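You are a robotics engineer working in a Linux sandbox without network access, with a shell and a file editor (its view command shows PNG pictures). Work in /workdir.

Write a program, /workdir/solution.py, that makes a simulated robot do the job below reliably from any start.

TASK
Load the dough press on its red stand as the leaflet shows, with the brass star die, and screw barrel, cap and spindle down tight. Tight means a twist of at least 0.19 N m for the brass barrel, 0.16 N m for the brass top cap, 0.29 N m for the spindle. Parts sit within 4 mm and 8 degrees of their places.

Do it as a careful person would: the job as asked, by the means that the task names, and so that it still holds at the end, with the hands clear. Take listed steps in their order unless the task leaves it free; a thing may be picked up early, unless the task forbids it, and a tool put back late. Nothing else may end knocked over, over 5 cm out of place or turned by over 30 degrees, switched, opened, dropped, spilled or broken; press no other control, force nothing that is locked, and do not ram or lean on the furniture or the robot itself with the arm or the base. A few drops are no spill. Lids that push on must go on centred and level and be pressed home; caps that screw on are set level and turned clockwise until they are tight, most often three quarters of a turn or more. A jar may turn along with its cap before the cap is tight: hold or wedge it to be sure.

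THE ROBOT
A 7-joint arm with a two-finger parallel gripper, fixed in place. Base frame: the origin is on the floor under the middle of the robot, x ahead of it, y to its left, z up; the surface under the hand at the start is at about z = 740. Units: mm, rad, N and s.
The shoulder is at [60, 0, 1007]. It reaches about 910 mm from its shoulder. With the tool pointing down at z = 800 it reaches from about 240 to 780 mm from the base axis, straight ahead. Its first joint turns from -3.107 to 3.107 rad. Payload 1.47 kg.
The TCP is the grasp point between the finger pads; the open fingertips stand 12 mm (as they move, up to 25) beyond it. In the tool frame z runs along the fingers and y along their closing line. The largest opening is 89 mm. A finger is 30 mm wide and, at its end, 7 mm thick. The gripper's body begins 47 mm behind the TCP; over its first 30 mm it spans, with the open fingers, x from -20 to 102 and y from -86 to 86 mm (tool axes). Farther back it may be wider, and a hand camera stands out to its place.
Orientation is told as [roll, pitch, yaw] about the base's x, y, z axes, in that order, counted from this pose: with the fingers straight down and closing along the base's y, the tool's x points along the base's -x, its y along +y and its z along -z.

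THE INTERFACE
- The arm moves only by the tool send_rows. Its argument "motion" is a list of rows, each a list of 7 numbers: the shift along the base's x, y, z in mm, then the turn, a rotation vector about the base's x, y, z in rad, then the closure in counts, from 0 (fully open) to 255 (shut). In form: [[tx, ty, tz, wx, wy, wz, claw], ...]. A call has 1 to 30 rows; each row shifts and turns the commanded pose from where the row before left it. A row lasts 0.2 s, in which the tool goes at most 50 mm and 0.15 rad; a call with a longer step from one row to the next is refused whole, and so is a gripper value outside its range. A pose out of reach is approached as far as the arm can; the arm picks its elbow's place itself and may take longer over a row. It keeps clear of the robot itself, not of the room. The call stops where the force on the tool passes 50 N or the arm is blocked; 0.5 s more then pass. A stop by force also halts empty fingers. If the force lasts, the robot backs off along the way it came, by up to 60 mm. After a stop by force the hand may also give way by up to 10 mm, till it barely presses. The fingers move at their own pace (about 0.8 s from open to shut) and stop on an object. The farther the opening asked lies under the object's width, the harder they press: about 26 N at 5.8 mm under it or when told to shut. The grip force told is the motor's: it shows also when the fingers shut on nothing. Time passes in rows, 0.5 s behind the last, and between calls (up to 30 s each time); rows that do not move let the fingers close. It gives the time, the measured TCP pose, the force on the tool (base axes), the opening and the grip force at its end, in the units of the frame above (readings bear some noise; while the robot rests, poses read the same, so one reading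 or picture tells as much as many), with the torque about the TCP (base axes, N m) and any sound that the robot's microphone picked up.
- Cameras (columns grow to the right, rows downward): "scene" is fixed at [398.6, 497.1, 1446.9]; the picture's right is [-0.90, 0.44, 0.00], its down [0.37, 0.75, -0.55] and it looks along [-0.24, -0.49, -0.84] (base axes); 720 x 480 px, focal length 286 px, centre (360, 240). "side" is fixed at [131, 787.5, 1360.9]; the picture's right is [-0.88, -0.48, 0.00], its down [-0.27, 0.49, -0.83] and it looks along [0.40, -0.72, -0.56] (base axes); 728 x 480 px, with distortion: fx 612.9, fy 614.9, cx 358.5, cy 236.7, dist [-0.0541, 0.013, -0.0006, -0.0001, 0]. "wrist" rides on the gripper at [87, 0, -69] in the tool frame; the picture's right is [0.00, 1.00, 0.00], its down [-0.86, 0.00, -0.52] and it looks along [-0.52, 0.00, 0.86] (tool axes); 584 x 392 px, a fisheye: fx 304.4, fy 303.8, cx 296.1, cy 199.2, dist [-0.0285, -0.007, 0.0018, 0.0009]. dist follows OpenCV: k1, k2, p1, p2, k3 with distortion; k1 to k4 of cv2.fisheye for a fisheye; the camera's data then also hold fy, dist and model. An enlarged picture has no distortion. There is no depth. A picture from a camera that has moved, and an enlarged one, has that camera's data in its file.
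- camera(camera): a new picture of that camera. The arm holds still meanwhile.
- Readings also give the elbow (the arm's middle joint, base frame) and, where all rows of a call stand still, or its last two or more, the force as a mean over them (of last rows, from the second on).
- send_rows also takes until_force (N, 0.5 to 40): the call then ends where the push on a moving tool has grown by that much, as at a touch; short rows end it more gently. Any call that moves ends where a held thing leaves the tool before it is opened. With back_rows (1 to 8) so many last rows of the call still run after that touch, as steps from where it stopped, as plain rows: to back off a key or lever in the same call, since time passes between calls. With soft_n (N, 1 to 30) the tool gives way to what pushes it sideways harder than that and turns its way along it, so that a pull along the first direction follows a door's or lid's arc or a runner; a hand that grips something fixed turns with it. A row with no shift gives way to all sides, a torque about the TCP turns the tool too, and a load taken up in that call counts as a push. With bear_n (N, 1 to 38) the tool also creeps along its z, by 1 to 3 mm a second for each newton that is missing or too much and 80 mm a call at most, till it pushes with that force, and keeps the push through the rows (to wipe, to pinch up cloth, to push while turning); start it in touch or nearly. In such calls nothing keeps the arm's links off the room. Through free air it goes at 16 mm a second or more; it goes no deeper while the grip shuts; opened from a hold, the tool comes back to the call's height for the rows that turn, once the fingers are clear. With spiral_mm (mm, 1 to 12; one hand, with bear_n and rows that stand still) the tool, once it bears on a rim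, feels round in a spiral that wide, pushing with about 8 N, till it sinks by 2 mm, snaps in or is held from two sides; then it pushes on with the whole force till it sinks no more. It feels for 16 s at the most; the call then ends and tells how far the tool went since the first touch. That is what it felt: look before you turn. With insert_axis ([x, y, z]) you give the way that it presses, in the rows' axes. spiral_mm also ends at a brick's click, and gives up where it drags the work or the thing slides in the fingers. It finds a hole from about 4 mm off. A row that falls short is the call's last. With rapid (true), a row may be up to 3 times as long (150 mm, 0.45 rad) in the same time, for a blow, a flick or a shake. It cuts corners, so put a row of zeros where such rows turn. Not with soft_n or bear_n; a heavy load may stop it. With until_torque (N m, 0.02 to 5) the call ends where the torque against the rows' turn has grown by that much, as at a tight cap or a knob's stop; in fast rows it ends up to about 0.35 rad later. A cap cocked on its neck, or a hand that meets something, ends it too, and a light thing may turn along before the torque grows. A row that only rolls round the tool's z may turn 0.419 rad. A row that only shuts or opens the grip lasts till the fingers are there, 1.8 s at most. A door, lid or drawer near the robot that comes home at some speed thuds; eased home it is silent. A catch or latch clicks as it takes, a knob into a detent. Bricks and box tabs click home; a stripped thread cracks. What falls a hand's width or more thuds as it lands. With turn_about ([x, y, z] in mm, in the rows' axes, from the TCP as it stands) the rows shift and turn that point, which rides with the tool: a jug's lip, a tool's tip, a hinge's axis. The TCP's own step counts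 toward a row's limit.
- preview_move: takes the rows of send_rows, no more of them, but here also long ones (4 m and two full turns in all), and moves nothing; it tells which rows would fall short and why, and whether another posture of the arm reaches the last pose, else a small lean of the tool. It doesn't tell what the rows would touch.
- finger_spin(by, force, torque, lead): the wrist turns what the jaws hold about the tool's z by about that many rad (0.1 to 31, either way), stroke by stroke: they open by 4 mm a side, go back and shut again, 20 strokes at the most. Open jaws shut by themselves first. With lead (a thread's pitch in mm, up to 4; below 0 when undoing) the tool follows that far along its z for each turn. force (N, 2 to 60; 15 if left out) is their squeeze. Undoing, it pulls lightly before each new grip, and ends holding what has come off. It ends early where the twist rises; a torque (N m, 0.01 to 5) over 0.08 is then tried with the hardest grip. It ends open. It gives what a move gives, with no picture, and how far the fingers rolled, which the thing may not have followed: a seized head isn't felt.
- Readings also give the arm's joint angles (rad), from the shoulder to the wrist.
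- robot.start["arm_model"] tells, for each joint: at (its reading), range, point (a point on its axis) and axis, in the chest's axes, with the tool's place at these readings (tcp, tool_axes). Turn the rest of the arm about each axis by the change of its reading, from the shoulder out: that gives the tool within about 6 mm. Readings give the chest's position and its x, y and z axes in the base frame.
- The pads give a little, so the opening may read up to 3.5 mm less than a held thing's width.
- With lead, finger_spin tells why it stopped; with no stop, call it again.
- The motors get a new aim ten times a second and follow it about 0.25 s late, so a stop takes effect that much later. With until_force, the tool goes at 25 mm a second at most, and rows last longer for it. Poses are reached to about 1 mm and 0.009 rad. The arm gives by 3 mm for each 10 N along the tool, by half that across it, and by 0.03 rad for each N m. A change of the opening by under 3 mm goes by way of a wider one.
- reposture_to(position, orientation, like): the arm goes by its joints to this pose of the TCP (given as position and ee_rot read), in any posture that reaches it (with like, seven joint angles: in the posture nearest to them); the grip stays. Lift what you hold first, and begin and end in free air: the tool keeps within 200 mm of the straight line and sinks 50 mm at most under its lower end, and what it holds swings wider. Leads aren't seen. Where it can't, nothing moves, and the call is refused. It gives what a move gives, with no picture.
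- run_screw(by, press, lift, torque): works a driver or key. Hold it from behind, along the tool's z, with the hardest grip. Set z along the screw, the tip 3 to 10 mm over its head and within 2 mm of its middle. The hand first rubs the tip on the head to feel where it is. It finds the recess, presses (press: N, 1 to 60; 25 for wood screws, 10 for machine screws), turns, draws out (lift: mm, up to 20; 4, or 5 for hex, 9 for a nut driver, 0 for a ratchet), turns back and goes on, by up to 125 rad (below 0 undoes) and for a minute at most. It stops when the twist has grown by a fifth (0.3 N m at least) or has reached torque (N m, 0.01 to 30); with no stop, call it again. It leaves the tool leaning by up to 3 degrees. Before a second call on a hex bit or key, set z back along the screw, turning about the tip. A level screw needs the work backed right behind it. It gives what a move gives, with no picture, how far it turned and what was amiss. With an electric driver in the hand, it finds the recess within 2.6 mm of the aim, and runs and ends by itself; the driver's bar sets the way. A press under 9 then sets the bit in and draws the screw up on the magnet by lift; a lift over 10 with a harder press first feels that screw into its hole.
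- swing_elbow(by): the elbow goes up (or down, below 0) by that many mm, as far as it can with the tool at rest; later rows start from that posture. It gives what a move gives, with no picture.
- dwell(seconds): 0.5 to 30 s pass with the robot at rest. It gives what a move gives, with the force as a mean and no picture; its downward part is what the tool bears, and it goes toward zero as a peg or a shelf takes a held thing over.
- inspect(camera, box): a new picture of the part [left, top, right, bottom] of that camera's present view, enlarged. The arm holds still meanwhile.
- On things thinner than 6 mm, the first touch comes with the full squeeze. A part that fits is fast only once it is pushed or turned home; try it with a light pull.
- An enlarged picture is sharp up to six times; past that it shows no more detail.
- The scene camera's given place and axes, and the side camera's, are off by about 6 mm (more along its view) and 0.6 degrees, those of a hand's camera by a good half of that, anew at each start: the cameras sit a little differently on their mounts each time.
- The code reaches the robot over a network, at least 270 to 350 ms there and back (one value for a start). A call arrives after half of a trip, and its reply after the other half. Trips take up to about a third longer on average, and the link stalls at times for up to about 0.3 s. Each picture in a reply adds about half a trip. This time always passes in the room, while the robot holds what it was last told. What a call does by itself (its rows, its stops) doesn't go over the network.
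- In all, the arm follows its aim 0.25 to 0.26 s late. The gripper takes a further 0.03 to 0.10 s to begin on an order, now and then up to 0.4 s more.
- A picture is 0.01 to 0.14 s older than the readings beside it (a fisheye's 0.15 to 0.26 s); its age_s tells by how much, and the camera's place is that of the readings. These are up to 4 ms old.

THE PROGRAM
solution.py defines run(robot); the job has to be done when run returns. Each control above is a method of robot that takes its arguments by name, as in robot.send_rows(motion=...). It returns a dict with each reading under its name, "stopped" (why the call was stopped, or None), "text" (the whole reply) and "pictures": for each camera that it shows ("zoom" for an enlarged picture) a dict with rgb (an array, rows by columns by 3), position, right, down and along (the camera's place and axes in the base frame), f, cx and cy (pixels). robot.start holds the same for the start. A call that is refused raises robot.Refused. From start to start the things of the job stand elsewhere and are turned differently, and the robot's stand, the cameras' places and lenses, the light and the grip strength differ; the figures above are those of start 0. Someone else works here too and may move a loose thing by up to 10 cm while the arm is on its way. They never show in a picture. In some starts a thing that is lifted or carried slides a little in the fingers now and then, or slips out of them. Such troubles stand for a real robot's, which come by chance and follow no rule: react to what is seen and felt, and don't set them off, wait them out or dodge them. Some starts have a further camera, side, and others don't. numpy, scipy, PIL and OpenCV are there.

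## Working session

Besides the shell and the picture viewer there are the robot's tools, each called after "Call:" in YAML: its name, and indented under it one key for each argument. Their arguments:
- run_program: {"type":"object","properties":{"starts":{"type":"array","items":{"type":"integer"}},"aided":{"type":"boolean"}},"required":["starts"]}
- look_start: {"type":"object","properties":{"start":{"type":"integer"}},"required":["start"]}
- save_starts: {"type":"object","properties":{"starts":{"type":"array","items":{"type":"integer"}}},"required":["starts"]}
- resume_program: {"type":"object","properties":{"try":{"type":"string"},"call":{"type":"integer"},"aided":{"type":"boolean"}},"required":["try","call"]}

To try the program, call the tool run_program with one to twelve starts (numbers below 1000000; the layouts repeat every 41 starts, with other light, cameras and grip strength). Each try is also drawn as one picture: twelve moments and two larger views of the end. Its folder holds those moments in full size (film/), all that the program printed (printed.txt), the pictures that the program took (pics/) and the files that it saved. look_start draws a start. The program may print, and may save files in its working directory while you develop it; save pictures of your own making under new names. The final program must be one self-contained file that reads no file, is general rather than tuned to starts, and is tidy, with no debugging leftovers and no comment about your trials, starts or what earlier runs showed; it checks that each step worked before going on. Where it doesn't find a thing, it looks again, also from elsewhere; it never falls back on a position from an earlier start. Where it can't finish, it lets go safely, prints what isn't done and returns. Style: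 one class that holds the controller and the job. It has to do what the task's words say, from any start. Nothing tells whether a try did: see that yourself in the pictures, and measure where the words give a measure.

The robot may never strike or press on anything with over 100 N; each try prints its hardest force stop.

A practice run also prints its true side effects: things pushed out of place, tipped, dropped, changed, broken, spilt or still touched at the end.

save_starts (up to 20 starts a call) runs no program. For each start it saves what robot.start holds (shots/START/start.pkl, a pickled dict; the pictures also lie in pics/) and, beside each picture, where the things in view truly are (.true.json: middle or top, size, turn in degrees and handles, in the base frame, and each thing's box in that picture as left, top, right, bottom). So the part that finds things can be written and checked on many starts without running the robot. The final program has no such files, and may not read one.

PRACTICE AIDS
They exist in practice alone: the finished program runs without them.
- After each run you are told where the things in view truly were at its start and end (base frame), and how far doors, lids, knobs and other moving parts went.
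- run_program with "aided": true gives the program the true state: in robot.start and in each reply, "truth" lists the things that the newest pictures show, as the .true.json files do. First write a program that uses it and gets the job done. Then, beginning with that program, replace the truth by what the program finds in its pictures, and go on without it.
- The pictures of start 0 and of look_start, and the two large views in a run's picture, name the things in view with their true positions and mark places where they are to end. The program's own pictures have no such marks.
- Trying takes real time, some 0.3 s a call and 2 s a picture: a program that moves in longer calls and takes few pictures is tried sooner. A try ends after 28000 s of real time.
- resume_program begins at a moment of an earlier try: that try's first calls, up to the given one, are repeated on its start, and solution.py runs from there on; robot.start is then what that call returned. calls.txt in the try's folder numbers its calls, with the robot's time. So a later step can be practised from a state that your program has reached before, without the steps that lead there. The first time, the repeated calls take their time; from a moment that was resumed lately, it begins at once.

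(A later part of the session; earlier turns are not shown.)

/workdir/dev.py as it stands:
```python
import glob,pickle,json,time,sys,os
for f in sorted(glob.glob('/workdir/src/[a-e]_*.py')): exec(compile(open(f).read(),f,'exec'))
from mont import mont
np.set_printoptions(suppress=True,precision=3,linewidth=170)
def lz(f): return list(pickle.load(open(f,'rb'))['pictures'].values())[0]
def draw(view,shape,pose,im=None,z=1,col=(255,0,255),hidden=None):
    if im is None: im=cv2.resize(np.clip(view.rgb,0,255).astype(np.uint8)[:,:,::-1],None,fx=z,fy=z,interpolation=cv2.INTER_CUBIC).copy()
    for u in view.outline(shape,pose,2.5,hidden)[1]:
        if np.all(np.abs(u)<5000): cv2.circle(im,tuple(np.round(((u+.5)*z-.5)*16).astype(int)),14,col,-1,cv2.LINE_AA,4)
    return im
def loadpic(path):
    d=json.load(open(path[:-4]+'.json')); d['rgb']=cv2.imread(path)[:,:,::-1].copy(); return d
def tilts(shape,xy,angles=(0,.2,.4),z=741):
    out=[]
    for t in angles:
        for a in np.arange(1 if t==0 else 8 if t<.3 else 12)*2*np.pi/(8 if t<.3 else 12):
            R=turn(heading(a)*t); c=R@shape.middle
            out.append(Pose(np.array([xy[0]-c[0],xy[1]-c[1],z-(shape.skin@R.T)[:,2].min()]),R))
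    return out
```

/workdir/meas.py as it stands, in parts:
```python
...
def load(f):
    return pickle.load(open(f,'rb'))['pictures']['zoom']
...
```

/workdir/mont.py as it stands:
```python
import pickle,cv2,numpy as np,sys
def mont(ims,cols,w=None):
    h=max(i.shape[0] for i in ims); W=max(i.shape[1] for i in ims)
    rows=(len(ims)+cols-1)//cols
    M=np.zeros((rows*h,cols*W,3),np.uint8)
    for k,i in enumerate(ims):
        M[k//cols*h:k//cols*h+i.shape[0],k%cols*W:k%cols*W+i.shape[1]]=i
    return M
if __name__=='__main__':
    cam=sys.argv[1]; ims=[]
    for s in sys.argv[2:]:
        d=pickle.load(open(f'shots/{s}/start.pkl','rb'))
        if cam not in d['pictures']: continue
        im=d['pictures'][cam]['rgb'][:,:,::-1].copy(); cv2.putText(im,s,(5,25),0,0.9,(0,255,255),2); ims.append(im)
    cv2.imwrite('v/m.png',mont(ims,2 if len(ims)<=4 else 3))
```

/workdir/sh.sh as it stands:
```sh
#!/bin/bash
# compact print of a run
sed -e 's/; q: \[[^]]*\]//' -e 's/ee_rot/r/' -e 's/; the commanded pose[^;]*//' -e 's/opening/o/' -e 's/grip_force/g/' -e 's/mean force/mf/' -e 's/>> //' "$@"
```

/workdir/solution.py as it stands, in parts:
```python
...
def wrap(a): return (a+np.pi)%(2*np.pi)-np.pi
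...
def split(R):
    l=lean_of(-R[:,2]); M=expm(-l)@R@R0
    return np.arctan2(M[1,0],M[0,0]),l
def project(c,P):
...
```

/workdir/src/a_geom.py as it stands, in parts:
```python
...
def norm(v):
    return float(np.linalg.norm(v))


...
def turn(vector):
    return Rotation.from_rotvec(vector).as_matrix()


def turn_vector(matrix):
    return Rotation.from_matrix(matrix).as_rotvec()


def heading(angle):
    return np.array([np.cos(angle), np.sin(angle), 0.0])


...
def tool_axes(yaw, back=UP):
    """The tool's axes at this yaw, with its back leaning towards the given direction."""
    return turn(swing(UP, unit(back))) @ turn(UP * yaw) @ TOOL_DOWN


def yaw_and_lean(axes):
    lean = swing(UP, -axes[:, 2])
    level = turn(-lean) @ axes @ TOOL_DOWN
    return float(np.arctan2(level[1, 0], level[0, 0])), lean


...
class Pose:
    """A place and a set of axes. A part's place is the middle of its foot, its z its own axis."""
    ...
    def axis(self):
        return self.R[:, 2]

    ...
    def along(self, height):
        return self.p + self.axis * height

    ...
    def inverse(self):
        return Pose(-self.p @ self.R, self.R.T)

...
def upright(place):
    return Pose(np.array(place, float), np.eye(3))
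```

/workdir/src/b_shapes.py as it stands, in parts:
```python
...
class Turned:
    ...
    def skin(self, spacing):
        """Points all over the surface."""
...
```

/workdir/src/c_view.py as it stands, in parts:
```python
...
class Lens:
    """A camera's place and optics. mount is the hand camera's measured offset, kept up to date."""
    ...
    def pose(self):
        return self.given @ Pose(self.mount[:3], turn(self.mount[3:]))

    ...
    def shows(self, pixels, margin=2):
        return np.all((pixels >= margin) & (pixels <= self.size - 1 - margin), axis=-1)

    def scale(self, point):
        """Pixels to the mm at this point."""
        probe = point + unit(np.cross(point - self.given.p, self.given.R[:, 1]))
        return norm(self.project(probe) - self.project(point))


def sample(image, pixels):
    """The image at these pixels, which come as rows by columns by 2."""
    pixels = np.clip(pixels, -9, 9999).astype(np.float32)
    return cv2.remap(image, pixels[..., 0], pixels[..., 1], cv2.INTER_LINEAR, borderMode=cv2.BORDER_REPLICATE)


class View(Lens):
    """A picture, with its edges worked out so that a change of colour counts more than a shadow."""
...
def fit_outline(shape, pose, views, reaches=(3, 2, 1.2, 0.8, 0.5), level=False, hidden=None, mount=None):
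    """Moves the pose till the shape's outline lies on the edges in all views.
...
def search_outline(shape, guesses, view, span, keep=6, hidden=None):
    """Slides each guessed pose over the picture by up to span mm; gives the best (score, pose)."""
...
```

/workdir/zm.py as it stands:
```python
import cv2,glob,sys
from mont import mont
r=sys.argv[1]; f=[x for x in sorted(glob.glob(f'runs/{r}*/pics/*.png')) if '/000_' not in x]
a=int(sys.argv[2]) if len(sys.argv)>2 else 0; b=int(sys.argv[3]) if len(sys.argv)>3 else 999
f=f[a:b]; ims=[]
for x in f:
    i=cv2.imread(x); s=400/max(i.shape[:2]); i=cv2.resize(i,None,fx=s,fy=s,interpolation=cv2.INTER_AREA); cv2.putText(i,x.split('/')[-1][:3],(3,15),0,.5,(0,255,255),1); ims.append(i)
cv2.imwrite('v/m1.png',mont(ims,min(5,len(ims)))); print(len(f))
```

```bash
cd /workdir; cat > mech_head.py <<'E'
import pickle
def tip(w): return 12.4+np.sqrt(55**2-(w/2-9)**2)-42.04
def cnt(w): return int(np.clip(round((88.7-w)/88.7*255),0,255))
def tilts(shape,xy,angles=(0,.2,.4),z=741):
    out=[]
    for t in angles:
        for a in np.arange(1 if t==0 else 8 if t<.3 else 12)*2*np.pi/(8 if t<.3 else 12):
            R=turn(heading(a)*t); c=R@shape.middle
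            out.append(Pose(np.array([xy[0]-c[0],xy[1]-c[1],z-(shape.skin@R.T)[:,2].min()]),R))
    return out
class M:
    def __init__(s,robot):
        s.r=robot; s.last=robot.start; s.claw=0; s.mount=np.zeros(6); s.n=0; s.quiet=True
        s.wrist=None
    @property
    def T(s): return Pose(np.array(s.last['position'],float),Rotation.from_euler('xyz',s.last['ee_rot']).as_matrix()@TOOL_DOWN)
    def note(s,res,tag='',loud=False):
        if 'position' in res: s.last=res
        t=[l for l in res['text'].split('\n') if not l.startswith(('chest','elbow','joints allow','joint angles'))]
        if loud or res['stopped'] or 'sound' in res['text']: print('>>',tag,'|','; '.join(t).replace('wrist_','').replace('position','p')[:900])
        return res
    def rows(s,rows,tag='rows',**kw):
        return s.note(s.r.send_rows(motion=[[float(v) for v in r]+[s.claw] for r in rows],**kw),tag,bool(kw))
    def go(s,p,R=None,step=30,**kw):
        T=s.T; R=T.R if R is None else R; p=np.array(p,float); p0=T.p
        y0,l0=yaw_and_lean(T.R); y1,l1=yaw_and_lean(R)
        w0=p0-T.axis*200; w1=p-R[:,2]*200
        dy=wrap(y1-y0)
        j=s.last['joint angles'][6]+wrap(np.arctan2(w1[1],w1[0]-60)-np.arctan2(w0[1],w0[0]-60))-dy
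        dy+=j-wrap(j)
        n=int(max(1,np.ceil(norm(p-p0)/step),np.ceil((abs(dy)+norm(l1-l0))/.14)))
        Rs=[turn(l0+(l1-l0)*k/n)@turn([0,0,y0+dy*k/n])@TOOL_DOWN for k in range(n+1)]
        rows=[[*((p-p0)/n),*turn_vector(Rs[k+1]@Rs[k].T)] for k in range(n)]+[[0]*6]*2
        while rows:
            res=s.rows(rows[:30],'go',**kw); rows=rows[30:]
            if res['stopped']: break
        return res
    def fine(s,p,R=None,tol=.5):
        s.go(p,R)
        for k in range(6):
            if norm((s.T.p-p)[:2])<tol: break
            s.go(p,R)
    def grip(s,w):
        s.claw=cnt(w); return s.note(s.rows([[0]*6],'grip'),'grip',w==0)
    def zoom(s,P,rad,name=None):
        T=s.T; c=dict(f=304.4,fy=303.8,cx=296.1,cy=199.2,dist=[-0.0285,-0.007,0.0018,0.0009],model='fisheye',rgb=np.zeros((392,584,3)),position=T.at([87,0,-69]),right=T.R@[0,1,0],down=T.R@[-0.8557,0,-0.5175],along=T.R@[-0.5175,0,0.8557])
        L=Lens(c); u=L.project(P); h=max(rad*L.scale(P),20)
        r=s.r.inspect(camera='wrist',box=[int(max(0,u[0]-h)),int(max(0,u[1]-h)),int(min(584,u[0]+h)),int(min(392,u[1]+h))])
        r['tool']=(T.p,T.R); r['opening']=s.last['opening']; s.truth={t['name']:t for t in r['truth']}
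        if name: pickle.dump(r,open(name+'.pkl','wb'))
        return View(r['pictures']['zoom'],s.mount)
    def side(s,P,rad):
        L=Lens(s.r.start['pictures']['side']); u=L.project(P); h=max(rad*L.scale(P),25)
        r=s.r.inspect(camera='side',box=[int(u[0]-h),int(u[1]-h),int(u[0]+h),int(u[1]+h)])
        print('   truth',[(t['name'],t['centre'],t['yaw'],t['tilt']) for t in r['truth'] if norm(np.array(t['centre'][:2])-P[:2])<30])
    def natural(s,p,yaw):
        az=np.arctan2(p[1],p[0]-60)
        return s.note(s.r.reposture_to(position=[float(v) for v in p],orientation=[0.,0.,float(wrap(yaw))],like=[float(az),-0.1,0.,1.8,0.,1.4,float(wrap(az-np.pi-yaw))]),'repost')
    def calibrate(s,N):
        V=[]
        for k,(yaw,ax,d) in enumerate(((-1,UP,80),(-2.4,[-0.3,-.3,0.92],120),(-3.7,UP,160),(-4.7,[0,-0.4,0.92],80),(-5.2,UP,80))):
            R=tool_axes(yaw,ax); s.go(N-R@[0,0,d],R); V.append(s.zoom(N,45,f'neck{k}'))
            if k==0:
                p=search_outline(NECK,[upright(N-UP*12)],V[0],30)[0][1]; N=p.along(12)
        f=fit_outline(NECK,p,V,reaches=(8,6,4,3,2,1,.6,.5,.5),level=True,mount=s.mount); print(f.pose.p,f.support,s.mount); return f.pose.along(12)
    def measure(s,sh,xy,yaw):
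        V=[]; P=np.array([*xy,745+sh.height/2]); z=max(s.T.p[2],960)
        s.go([*s.T.p[:2],z]); s.go([*xy,z],tool_axes(yaw)); V.append(s.zoom(P,sh.reach+15,sh.name+'0'))
        s.go([*xy,745+sh.height+50],tool_axes(yaw)); V.append(s.zoom(P,sh.reach+15,sh.name+'1'))
        G=tilts(sh,xy) if sh is not SPINDLE else [Pose(np.array([*xy,750.]),turn(UP*a)) for a in np.arange(12)*np.pi/12]
        b=max([fit_outline(sh,p,V) for _,p in search_outline(sh,G,V[1],15)],key=lambda f:f.support)
        print(sh.name,b.pose.at(sh.middle).round(1),round(np.degrees(b.pose.tilt),1),round(b.support,2)); return b.pose
    def pick(s,sh,pose,tiph,w,yaw,lift):
        R=tool_axes(yaw,pose.axis if pose.tilt>.07 else UP); p=pose.along(tiph)-R[:,2]*tip(w)
        s.grip(w+16); s.go(p-R[:,2]*45,R); s.fine(p,R,.8); s.grip(0); held=s.T.inverse()@pose
        s.go([*p[:2],p[2]+30],R,step=10); s.go([*p[:2],lift],tool_axes(yaw),step=20); return held
    def inhand(s,sh,held):
        T=s.T; v=s.zoom((T@held).at(sh.middle),sh.reach+10,sh.name+'_h')
        f=fit_outline(sh,T@held,[v],reaches=(6,4,3,2,1,.6,.5)); h=T.inverse()@f.pose
        print('inhand',sh.name,held.p.round(1),h.p.round(1),h.axis.round(3),round(f.support,2),s.last['opening']); return h
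E
cat > mech.py <<'E'
def run(robot):
    m=M(robot); T={t['name']:t['centre'] for t in robot.start['truth']}
    m.natural([560,100,1020],-1); N=m.calibrate(np.array([620,120,814.]))
    Y=-2.4; R=tool_axes(Y)
    def over(h,z):
        m.go([*N[:2],m.T.p[2]],R); m.fine(np.array([*N[:2],z])-R@h.p,R)
    p=m.measure(DIE,T[DIE.name][:2],Y); h=m.pick(DIE,p,4.5,47,Y,900); h=m.inhand(DIE,h); over(h,818)
    m.rows([[0,0,-1,0,0,0]]*14,until_force=5); m.grip(58); m.go(m.T.p+UP*60); m.side(N,50)
    p=m.measure(BARREL,T[BARREL.name][:2],Y); h=m.pick(BARREL,p,52,50,Y,930); h=m.inhand(BARREL,h); over(h,827)
    m.rows([[0,0,-1.5,0,0,0]]*25,until_force=5); print('foot',(m.T@h).p); m.side(N+UP*30,70)
    m.note(robot.finger_spin(by=12,force=20,torque=0.3,lead=3),'spin',True); m.side(N+UP*30,70)
E
cat src/[a-c]_*.py mech_head.py mech.py > solution.py
```

```text
(no output)
```

Call:
run_program:
  starts: [3]
  aided: true

```text
start 3: the program ran to its end; ended at 129 s after 50 calls; force stops 0; side effects: none; picture: runs/009_start3/film.png
truly, at the start (base frame, mm): brass star die middle [451.0, 17.0, 746.0], turned -151.0 degrees; dough roll middle [476.0, -180.0, 764.0], turned 84.0 degrees; white piston middle [782.0, 110.0, 753.0], turned 7.0 degrees; brass barrel middle [457.0, 117.0, 787.0], turned -69.0 degrees; brass top cap middle [759.0, -174.0, 752.0], turned -27.0 degrees; spindle middle [690.0, -55.0, 796.0], turned -90.0 degrees
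truly, at the end (base frame, mm): brass star die middle [620.0, 120.0, 816.0], turned -151.0 degrees; dough roll middle [476.0, -180.0, 764.0], turned 84.0 degrees; white piston middle [782.0, 110.0, 753.0], turned 7.0 degrees; brass barrel middle [620.0, 120.0, 854.0], turned -36.0 degrees; brass top cap middle [759.0, -174.0, 752.0], turned -27.0 degrees; spindle middle [690.0, -55.0, 796.0], turned -90.0 degrees; die board middle [645.0, 285.0, 745.0], turned -90.0 degrees; spindle board middle [645.0, -55.0, 765.0], turned -90.0 degrees; steel ribbon die middle [595.0, 327.0, 755.0], turned -90.0 degrees; press leaflet middle [939.0, 23.0, 873.0], turned -84.0 degrees; orange laddu middle [590.0, 440.0, 763.0], turned -176.0 degrees; cup of fried rings middle [663.0, 440.0, 760.0], turned -35.0 degrees; cup of fried coils middle [736.0, 440.0, 760.0], turned 106.0 degrees; steel saucer middle [615.0, -225.0, 746.0], turned 90.0 degrees; orange laddu middle [590.0, 513.0, 763.0], turned 137.0 degrees; cup of fried rings middle [663.0, 513.0, 760.0], turned -82.0 degrees
[620.04777975 120.41720187 802.7116495 ] 0.9556757211685181 [-2.01826389e-01 -2.00995835e+00 -2.73989918e+00 -4.39429309e-03
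 -2.32863343e-03 -9.57346752e-04]
brass star die [449.8  16.7 744. ] 4.7 0.88
>> grip | t: 41.1; p: [451.5, 17.9, 765.7]; ee_rot: [-0.003, -0.08, -2.398]; force: [-0.5, -0.3, -0.4]; mean force: [-0.02, 0.18, 0.05]; torque: [-0.03, 0.03, 0.01]; opening: 46.8; grip_force: 27.5
inhand brass star die [-0.4 -0.2 27.8] [ 1.7 -0.1 24.3] [-0.047 -0.004 -0.999] 0.99 46.8
>> rows | t: 56.2; p: [619.2, 119.5, 837.3]; ee_rot: [-0.003, 0.01, -2.405]; force: [1.0, 0.1, 1.0]; torque: [0.01, -0.06, 0.0]; opening: 46.8; grip_force: 27.5; stopped in row 10: the force on the tool changed by as much as was asked; the commanded pose now lies on the row's line, as far along as the tool got
   truth [('brass star die', [620.0, 120.0, 816.0], -151.0, 0)]
brass barrel [457.  116.7 785.8] 0.6 0.85
>> grip | t: 74.1; p: [456.6, 116.1, 812.7]; ee_rot: [0.002, 0.0, -2.401]; force: [0.0, 0.0, -0.4]; mean force: [0.24, 0.01, 0.1]; torque: [-0.08, -0.07, 0.01]; opening: 49.8; grip_force: 28.5
inhand brass barrel [ 1.2 -0.2 73.9] [ 1.7 -0.6 73.9] [-0.025  0.004 -1.   ] 0.68 49.8
>> rows | t: 86.2; p: [619.0, 119.3, 885.8]; ee_rot: [0.004, 0.002, -2.4]; force: [0.2, -0.2, -5.7]; torque: [0.03, -0.01, -0.01]; opening: 49.8; grip_force: 28.1; stopped in row 12: the force on the tool changed by as much as was asked; the commanded pose now lies on the row's line, as far along as the tool got
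foot [620.16376624 120.71627817 811.85492944]
   truth [('brass star die', [620.0, 120.0, 816.0], -151.0, 0), ('brass barrel', [620.0, 120.0, 860.0], -69.0, 0)]
>> spin | t: 128.2; p: [620.0, 120.9, 881.0]; ee_rot: [-0.005, -0.009, 1.307]; force: [0.4, -0.3, -0.3]; mean force: [0.03, -0.07, 0.1]; torque: [0.0, 0.01, 0.0]; opening: 74.4; grip_force: 0.1; fingers rolled: 12.008; strokes: 5
   truth [('brass star die', [620.0, 120.0, 816.0], -151.0, 0), ('brass barrel', [620.0, 120.0, 854.0], -36.0, 0)]
```

```bash
cd /workdir; tail -3 runs/009_start3/calls.txt; cat > mech.py <<'E'
def run(robot):
    m=M(robot); m.mount[:]=[-.2,-2.01,-2.74,-4.39e-3,-2.33e-3,-9.6e-4]; N=np.array([620.05,120.4,814.5])
    Y=-2.4; R=tool_axes(Y)
    def over(h,z):
        m.go([*N[:2],m.T.p[2]],R); m.fine(np.array([*N[:2],z])-R@h.p,R)
    m.note(robot.finger_spin(by=20,force=20,torque=0.3,lead=3),'spin',True); m.side(N+UP*30,70)
    m.claw=cnt(75); m.go(m.T.p+UP*70)
    p=m.measure(DOUGH,(476,-180),Y); h=m.pick(DOUGH,p,34,38,Y,970); h=m.inhand(DOUGH,h); over(h,903)
    m.rows([[0,0,-2,0,0,0]]*25,until_force=4); print('foot',(m.T@h).p); m.grip(50); m.go(m.T.p+UP*60); m.side(N+UP*50,70)
    p=m.measure(PISTON,(782,110),Y); h=m.pick(PISTON,p,13.5,16,Y,960); h=m.inhand(PISTON,h); over(h,903)
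    m.rows([[0,0,-2,0,0,0]]*15,until_force=4); print('foot',(m.T@h).p); m.grip(26); m.go(m.T.p+UP*60); m.side(N+UP*50,70); m.zoom(N+UP*85,40,'top')
    p=m.measure(CAP,(759,-174),Y); h=m.pick(CAP,p,3,58,Y,960); h=m.inhand(CAP,h); over(h,903)
    m.rows([[0,0,-1.5,0,0,0]]*15,until_force=4); print('foot',(m.T@h).p); m.side(N+UP*80,70)
    m.note(robot.finger_spin(by=30,force=20,torque=0.26,lead=3),'spin',True); m.side(N+UP*80,70)
    m.claw=cnt(80); m.go(m.T.p+UP*70); m.zoom(N+UP*95,45,'capon')
    p=m.measure(SPINDLE,(690,-55),-3.)
    yaw=np.arctan2(p.R[1,0],p.R[0,0]); print('yaw',yaw)
    m.go(m.T.p+UP*30)
    Y=yaw if abs(wrap(yaw-np.pi))<np.pi/2 else yaw+np.pi; R=tool_axes(Y)
    h=m.pick(SPINDLE,p,68,18,Y,1030); h=m.inhand(SPINDLE,h); over(h,918)
    m.rows([[0,0,-1.5,0,0,0]]*20,until_force=4); print('foot',(m.T@h).p); m.side(N+UP*120,70)
    m.note(robot.finger_spin(by=30,force=20,torque=0.42,lead=3),'spin',True); m.side(N+UP*120,70)
E
cat src/[a-c]_*.py mech_head.py mech.py > solution.py
```

```text
48 86.5 s inspect
49 128.2 s finger_spin
50 128.5 s inspect
```

Call:
resume_program:
  try: "009_start3"
  call: 49
  aided: true

```text
start 3: the program crashed; ended at 172 s after 1 calls; force stops 0; side effects: none; picture: runs/010_start3/film.png
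truly, at the start (base frame, mm): brass star die middle [451.0, 17.0, 746.0], turned -151.0 degrees; dough roll middle [476.0, -180.0, 764.0], turned 84.0 degrees; white piston middle [782.0, 110.0, 753.0], turned 7.0 degrees; brass barrel middle [457.0, 117.0, 787.0], turned -69.0 degrees; brass top cap middle [759.0, -174.0, 752.0], turned -27.0 degrees; spindle middle [690.0, -55.0, 796.0], turned -90.0 degrees
truly, at the end (base frame, mm): brass star die middle [619.0, 120.0, 816.0], turned -150.0 degrees; dough roll middle [476.0, -180.0, 764.0], turned 84.0 degrees; white piston middle [782.0, 110.0, 753.0], turned 7.0 degrees; brass barrel middle [620.0, 120.0, 851.0], turned -101.0 degrees; brass top cap middle [759.0, -174.0, 752.0], turned -27.0 degrees; spindle middle [690.0, -55.0, 796.0], turned -90.0 degrees; die board middle [645.0, 285.0, 745.0], turned -90.0 degrees; spindle board middle [645.0, -55.0, 765.0], turned -90.0 degrees; steel ribbon die middle [595.0, 327.0, 755.0], turned -90.0 degrees; press leaflet middle [939.0, 23.0, 873.0], turned -84.0 degrees; orange laddu middle [590.0, 440.0, 763.0], turned -176.0 degrees; cup of fried rings middle [663.0, 440.0, 760.0], turned -35.0 degrees; cup of fried coils middle [736.0, 440.0, 760.0], turned 106.0 degrees; steel saucer middle [615.0, -225.0, 746.0], turned 90.0 degrees; orange laddu middle [590.0, 513.0, 763.0], turned 137.0 degrees; cup of fried rings middle [663.0, 513.0, 760.0], turned -82.0 degrees
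>> spin | t: 171.7; p: [620.1, 120.2, 877.5]; ee_rot: [-0.002, 0.005, -3.133]; force: [-1.1, -0.2, 0.2]; mean force: [0.1, -0.08, -0.03]; torque: [0.02, 0.01, -0.05]; opening: 74.3; grip_force: 0.1; fingers rolled: 7.557; strokes: 5; stopped: the twist at the wrist rose to the torque asked for
Traceback (most recent call last):
  File "solution.py", line 486, in run
    m.note(robot.finger_spin(by=20,force=20,torque=0.3,lead=3),'spin',True); m.side(N+UP*30,70)
                                                                             ~~~~~~^^^^^^^^^^^^
  File "solution.py", line 453, in side
    L=Lens(s.r.start['pictures']['side']); u=L.project(P); h=max(rad*L.scale(P),25)
           ~~~~~~~~~~~~~~~~~~~~~^^^^^^^^
KeyError: 'side'
```

```bash
cd /workdir; python3 - <<'E'
s=open('mech_head.py').read()
s=s.replace("L=Lens(s.r.start['pictures']['side']); u=","s.sidepic=getattr(s,'sidepic',None) or s.r.camera(camera='side')['pictures']['side']; L=Lens(s.sidepic); u=")
open('mech_head.py','w').write(s)
E
cat src/[a-c]_*.py mech_head.py mech.py > solution.py
```

```text
(no output)
```

Call:
resume_program:
  try: "009_start3"
  call: 49
  aided: true

```text
start 3: the program ran to its end; ended at 408 s after 109 calls; force stops 8, the hardest at 76 N; side effects: none; picture: runs/011_start3/film.png
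truly, at the start (base frame, mm): brass star die middle [451.0, 17.0, 746.0], turned -151.0 degrees; dough roll middle [476.0, -180.0, 764.0], turned 84.0 degrees; white piston middle [782.0, 110.0, 753.0], turned 7.0 degrees; brass barrel middle [457.0, 117.0, 787.0], turned -69.0 degrees; brass top cap middle [759.0, -174.0, 752.0], turned -27.0 degrees; spindle middle [690.0, -55.0, 796.0], turned -90.0 degrees
truly, at the end (base frame, mm): dough roll middle [618.0, 122.0, 846.0], turned 81.0 degrees; white piston middle [768.0, 162.0, 753.0], turned 100.0 degrees; brass barrel middle [620.0, 120.0, 851.0], turned -98.0 degrees; brass top cap middle [620.0, 120.0, 900.0], turned -61.0 degrees; spindle middle [662.0, -55.0, 796.0], turned -168.0 degrees; die board middle [645.0, 285.0, 745.0], turned -90.0 degrees; spindle board middle [618.0, -51.0, 765.0], turned -96.0 degrees; steel ribbon die middle [595.0, 327.0, 755.0], turned -90.0 degrees; press leaflet middle [939.0, 23.0, 873.0], turned -84.0 degrees; cup of fried rings middle [663.0, 440.0, 760.0], turned -35.0 degrees; orange laddu middle [590.0, 440.0, 763.0], turned -176.0 degrees; cup of fried coils middle [736.0, 440.0, 760.0], turned 106.0 degrees; steel saucer middle [615.0, -225.0, 746.0], turned 90.0 degrees
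ee_rot: [0.002, -0.002, -2.398]; force: [3.5, -1.2, -3.5]; torque: [0.02, 0.08, -0.02]; opening: 57.9; grip_force: 28.3; stops so far: 8, the hardest at 76 N; stopped in row 11: the force on the tool changed by as much as was asked; the commanded pose now lies on the row's line, as far along as the tool got
foot [620.10931354 120.99394311 888.1764562 ]
   truth [('dough roll', [618.0, 122.0, 846.0], 81.0, 0), ('brass barrel', [620.0, 120.0, 851.0], -98.0, 0), ('brass top cap', [620.0, 120.0, 907.0], -27.0, 0)]
>> spin | t: 358.2; p: [620.2, 120.3, 905.6]; ee_rot: [0.0, 0.0, 0.139]; force: [-0.4, -0.3, 0.7]; mean force: [0.06, 0.01, 0.0]; torque: [0.02, -0.01, -0.03]; opening: 71.9; grip_force: 0.1; stops so far: 8, the hardest at 76 N; fingers rolled: 19.548; strokes: 7
   truth [('dough roll', [618.0, 122.0, 846.0], 81.0, 0), ('brass barrel', [620.0, 120.0, 851.0], -98.0, 0), ('brass top cap', [620.0, 120.0, 900.0], -61.0, 0)]
spindle [685.  -53.8 797.7] 5.4 0.26
yaw 0.1855589223091433
>> grip | t: 381.8; p: [682.0, -52.3, 844.6]; ee_rot: [0.077, 0.056, -2.96]; force: [0.5, -0.2, 5.1]; mean force: [0.08, 0.2, 4.93]; torque: [-0.08, 0.05, 0.0]; opening: 29.3; grip_force: 19.2; stops so far: 8, the hardest at 76 N
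>> go | t: 383.3; p: [679.8, -52.1, 852.4]; ee_rot: [0.073, 0.054, -2.96]; force: [-0.4, -0.5, -0.5]; torque: [-0.03, -0.05, 0.01]; opening: 29.3; grip_force: 19.7; stops so far: 8, the hardest at 76 N; stopped in row 3: the held thing left the tool; the commanded pose is now the measured one
inhand spindle [ 0.2 -1.8 92.9] [-32.6  -3.2 106.1] [ 0.194  0.068 -0.979] 0.24 29.3
>> rows | t: 404.9; p: [651.1, 122.7, 993.0]; ee_rot: [0.002, 0.001, -2.958]; force: [0.4, -0.2, -0.9]; torque: [-0.04, 0.02, -0.01]; opening: 29.3; grip_force: 19.8; stops so far: 8, the hardest at 76 N
foot [618.64837571 119.68225637 886.90427086]
   truth [('dough roll', [618.0, 122.0, 846.0], 81.0, 0), ('brass barrel', [620.0, 120.0, 851.0], -98.0, 0), ('brass top cap', [620.0, 120.0, 900.0], -61.0, 0)]
>> spin | t: 407.9; p: [651.1, 122.7, 993.2]; ee_rot: [0.002, 0.001, -2.958]; force: [-0.7, -0.2, -0.4]; mean force: [0.21, -0.32, 0.04]; torque: [0.01, -0.01, 0.02]; opening: 29.3; grip_force: 19.3; stops so far: 8, the hardest at 76 N; fingers rolled: 0.0; strokes: 0; stopped: the jaws are shut, and hold nothing
   truth [('dough roll', [618.0, 122.0, 846.0], 81.0, 0), ('brass barrel', [620.0, 120.0, 851.0], -98.0, 0), ('brass top cap', [620.0, 120.0, 900.0], -61.0, 0)]
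```

```bash
cd /workdir; ./sh.sh runs/011_start3/printed.txt | head -22 | cut -c1-330; python3 zm.py 011
```

```text
spin | t: 171.7; p: [620.1, 120.2, 877.5]; r: [-0.002, 0.005, -3.133]; force: [-1.1, -0.2, 0.2]; mf: [0.1, -0.08, -0.03]; torque: [0.02, 0.01, -0.05]; o: 74.3; g: 0.1; fingers rolled: 7.557; strokes: 5; stopped: the twist at the wrist rose to the torque asked for
   truth [('brass barrel', [620.0, 120.0, 851.0], -101.0, 0)]
dough roll [ 475.2 -180.5  761.8] 0.1 0.83
grip | t: 192.9; p: [473.8, -180.4, 796.7]; r: [0.009, 0.002, -2.407]; force: [-0.2, -0.7, -0.6]; mf: [0.08, -0.09, 0.26]; torque: [0.01, -0.04, 0.02]; o: 37.9; g: 27.7
inhand dough roll [ 0.9  0.5 58.9] [ 0.8 -0.9 57.6] [-0.003  0.009 -1.   ] 0.91 37.9
rows | t: 210.0; p: [617.0, 120.0, 922.3]; r: [0.005, -0.002, -2.405]; force: [0.6, -0.5, 0.8]; torque: [0.06, 0.01, 0.01]; o: 37.9; g: 27.8; stopped in row 22: the force on the tool changed by as much as was asked
foot [617.10688406 120.90974101 864.71954966]
   truth [('dough roll', [618.0, 122.0, 846.0], 81.0, 0), ('brass barrel', [620.0, 120.0, 851.0], -101.0, 0)]
white piston [782.3 109.9 751.9] 1.4 0.88
grip | t: 233.3; p: [777.5, 109.7, 777.6]; r: [0.003, 0.003, -2.4]; force: [0.1, -0.4, 0.3]; mf: [0.26, -0.39, 0.67]; torque: [0.06, 0.0, 0.02]; o: 15.9; g: 28.3
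inhand white piston [ 3.3  3.1 38.7] [ 3.7 -0.3 37.7] [-0.038  0.012 -0.999] 0.77 15.9
go | t: 239.1; p: [682.3, 114.9, 813.8]; r: [-0.011, -0.031, -2.423]; force: [4.0, -0.4, -2.1]; torque: [-0.02, 0.19, -0.05]; o: 15.9; g: 27.9; stops so far: 1, the hardest at 60 N; stopped in row 6: the force on the tool passed its limit at 60 N (the readings are from after the stop)
go | t: 240.3; p: [679.7, 115.0, 817.6]; r: [-0.012, -0.054, -2.442]; force: [7.2, 2.5, -3.5]; torque: [-0.15, 0.36, -0.17]; o: 15.9; g: 28.1; stops so far: 2, the hardest at 60 N; stopped in row 2: the force on the tool passed its limit at 51 N (the readings are from after the stop)
go | t: 241.6; p: [678.1, 115.4, 824.2]; r: [-0.009, -0.066, -2.452]; force: [2.9, 2.2, -0.2]; torque: [-0.08, 0.18, -0.13]; o: 15.9; g: 28.0; stops so far: 3, the hardest at 60 N; stopped in row 2: the force on the tool passed its limit at 50 N (the readings are from after the stop)
go | t: 242.8; p: [675.8, 114.0, 828.6]; r: [-0.005, -0.095, -2.478]; force: [2.3, 0.5, -0.9]; torque: [0.01, -0.05, -0.02]; o: 15.9; g: 27.9; stops so far: 4, the hardest at 60 N; stopped in row 2: the force on the tool passed its limit at 55 N (the readings are from after the stop)
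go | t: 244.1; p: [671.0, 118.0, 845.6]; r: [-0.009, -0.087, -2.469]; force: [5.4, 2.5, -2.2]; torque: [-0.13, 0.18, -0.16]; o: 15.9; g: 27.8; stops so far: 5, the hardest at 60 N; stopped in row 3: the force on the tool passed its limit at 50 N (the readings are from after the stop)
go | t: 245.6; p: [670.4, 117.0, 845.8]; r: [0.002, -0.101, -2.482]; force: [7.0, 3.0, -3.1]; torque: [-0.17, 0.12, -0.17]; o: 15.9; g: 28.0; stops so far: 6, the hardest at 73 N; stopped in row 2: the force on the tool passed its limit at 73 N (the readings are from after the stop)
go | t: 247.1; p: [670.2, 116.2, 846.0]; r: [0.005, -0.105, -2.496]; force: [4.1, 1.0, -1.5]; torque: [-0.13, 0.01, -0.08]; o: 15.9; g: 27.9; stops so far: 7, the hardest at 76 N; stopped in row 2: the force on the tool passed its limit at 76 N (the readings are from after the stop)
go | t: 248.7; p: [670.3, 116.1, 847.7]; r: [0.01, -0.101, -2.508]; force: [3.4, 1.0, -1.5]; torque: [-0.03, 0.0, -0.07]; o: 15.9; g: 27.8; stops so far: 8, the hardest at 76 N; stopped in row 3: the force on the tool passed its limit at 54 N (the readings are from after the stop)
rows | t: 250.7; p: [671.7, 116.3, 839.4]; r: [0.008, -0.101, -2.506]; force: [2.0, 1.1, -0.2]; torque: [-0.01, 0.05, -0.06]; o: 15.9; g: 27.9; stops so far: 8, the hardest at 76 N; stopped in row 6: the force on the tool changed by as much as was asked
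foot [671.59935781 116.26096929 801.54192078]
   truth [('dough roll', [618.0, 122.0, 846.0], 81.0, 0), ('brass barrel', [620.0, 120.0, 851.0], -98.0, 0)]
22
```

View /workdir/v/m1.png

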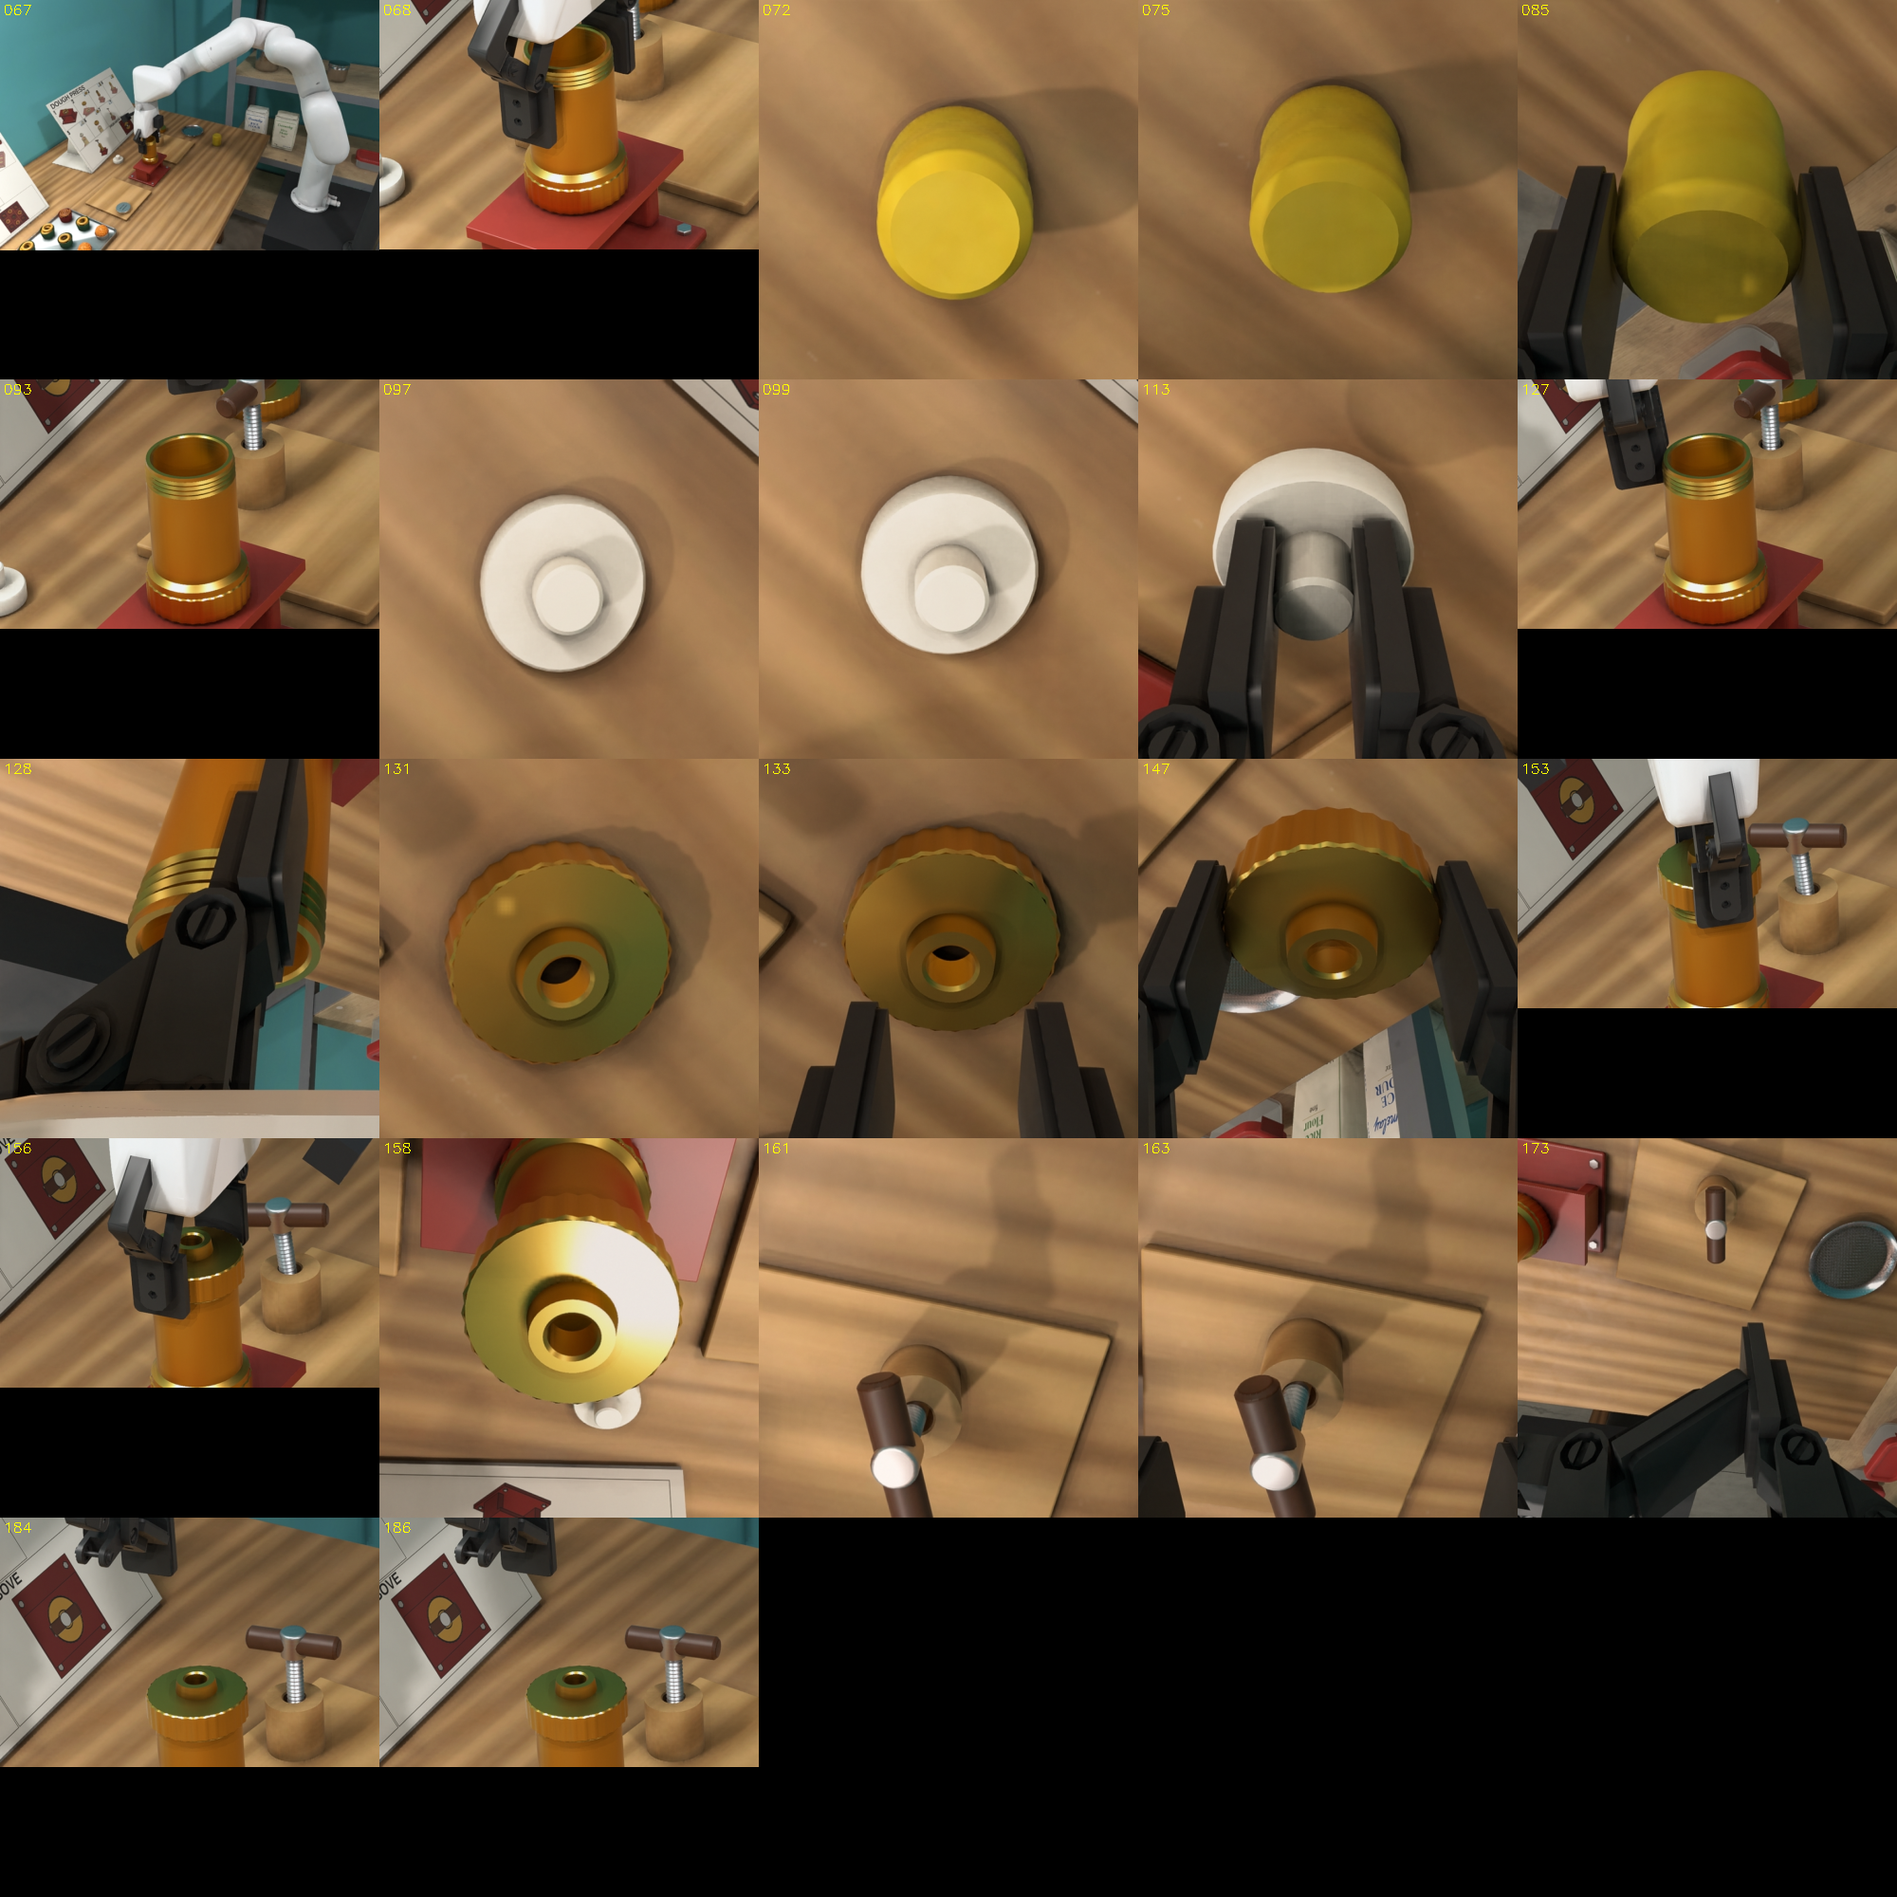

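```bash
cd /workdir; cat > src/d_find.py <<'E'
# ---------------------------------------------------------------- finding things in wide pictures

PLATE_TOP = TABLE + 62
PLATE = np.array([36.0, 60.0])


def ground_grid(centre, half, cell):
    steps = np.arange(-half, half + 1e-6, cell)
    return np.dstack([*np.meshgrid(centre[0] + steps, centre[1] + steps, indexing="ij"), np.zeros((len(steps),) * 2)])


def on_plane(view, image, grid, height, outside=0.0):
    """The image laid out on the level plane at this height."""
    pixels = view.project(grid + UP * height)
    return np.where(view.shows(pixels), sample(image, pixels), outside).astype(np.float32)


def peaks(score, grid, apart, least):
    """The places where the score has a summit, the highest first, as (score, place)."""
    size = 2 * int(apart / (grid[1, 0, 0] - grid[0, 0, 0])) + 1
    rows, cols = np.nonzero((score >= ndimage.maximum_filter(score, size)) & (score > least))
    found = []
    for k in np.argsort(-score[rows, cols]):
        place = grid[rows[k], cols[k]]
        if all(norm(place - other) > apart for _, other in found):
            found.append((float(score[rows[k], cols[k]]), place))
    return found


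def redness(view):
    red, green, blue = np.moveaxis(np.log(view.rgb + 20), -1, 0)
    return np.clip((red - green - 0.8 * np.maximum(green - blue, 0) - 0.15) / 0.2, 0, 1)


def stand_scores(view, grid):
    """For each place, how much it looks like a red plate with the neck on it, and the plate's yaw."""
    cell = grid[1, 0, 0] - grid[0, 0, 0]
    local = ground_grid([0, 0], cell * (78 // cell), cell)
    off = np.linalg.norm(local, axis=2)
    red = redness(view)

    def mean(image, where):
        return cv2.filter2D(image, -1, (where / where.sum()).astype(np.float32))

    plate, top = on_plane(view, red, grid, PLATE_TOP), on_plane(view, red, grid, PLATE_TOP + NECK.height, 1.0)
    ring = 1 - mean(top, np.abs(off - 22.3) < 2.6)
    bore = mean(top, off < 14)
    yaws = np.arange(0, np.pi, np.pi / 24)
    shapes = []
    for yaw in yaws:
        beyond = (np.abs(local @ turn(UP * yaw))[..., :2] - PLATE).max(2)
        shapes.append(mean(plate, (beyond < -2) & (off > 31)) - 0.6 * mean(plate, (beyond > 3) & (beyond < 14)))
    return np.max(shapes, axis=0).clip(0) * ring * (0.6 + 0.4 * bore), yaws[np.argmax(shapes, axis=0)]


def stand_candidates(views):
    """Where the stand may be, the likeliest first, as (score, pose of the neck's foot)."""
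    grid = ground_grid([200, 0], 780, 3)
    maps = [stand_scores(view, grid) for view in views]
    total = sum(cv2.GaussianBlur(cv2.dilate(score, np.ones((7, 7))), (0, 0), 2) for score, _ in maps)
    return [(score, place + UP * PLATE_TOP) for score, place in peaks(total, grid, 50, 0.12)]


E
cat > t.py <<'E'
from dev import *
S={}
for s in range(31):
    d=pickle.load(open(f'shots/{s}/start.pkl','rb')); t=time.time()
    V={k:View(p,blur=.5) for k,p in d['pictures'].items()}
    c=stand_candidates(list(V.values())); t=time.time()-t
    c2=stand_candidates([V['scene'],V['wrist']])
    T={}
    for f in glob.glob(f'shots/{s}/pics/*.true.json'):
        for x in json.load(open(f))['things']: T[x['name']]=x
    print(s,[(round(a,2),int(p[0]),int(p[1])) for a,p in c[:3]],[(round(a,2),int(p[0]),int(p[1])) for a,p in c2[:3]],round(t,1))
    S[s]=c[0][1]
pickle.dump(S,open('v/stands.pkl','wb'))
E
python3 t.py
```

```text
Still running in the background as job /tmp/bash_jobs.1000/e8c0847df125 (pid 1710).
```

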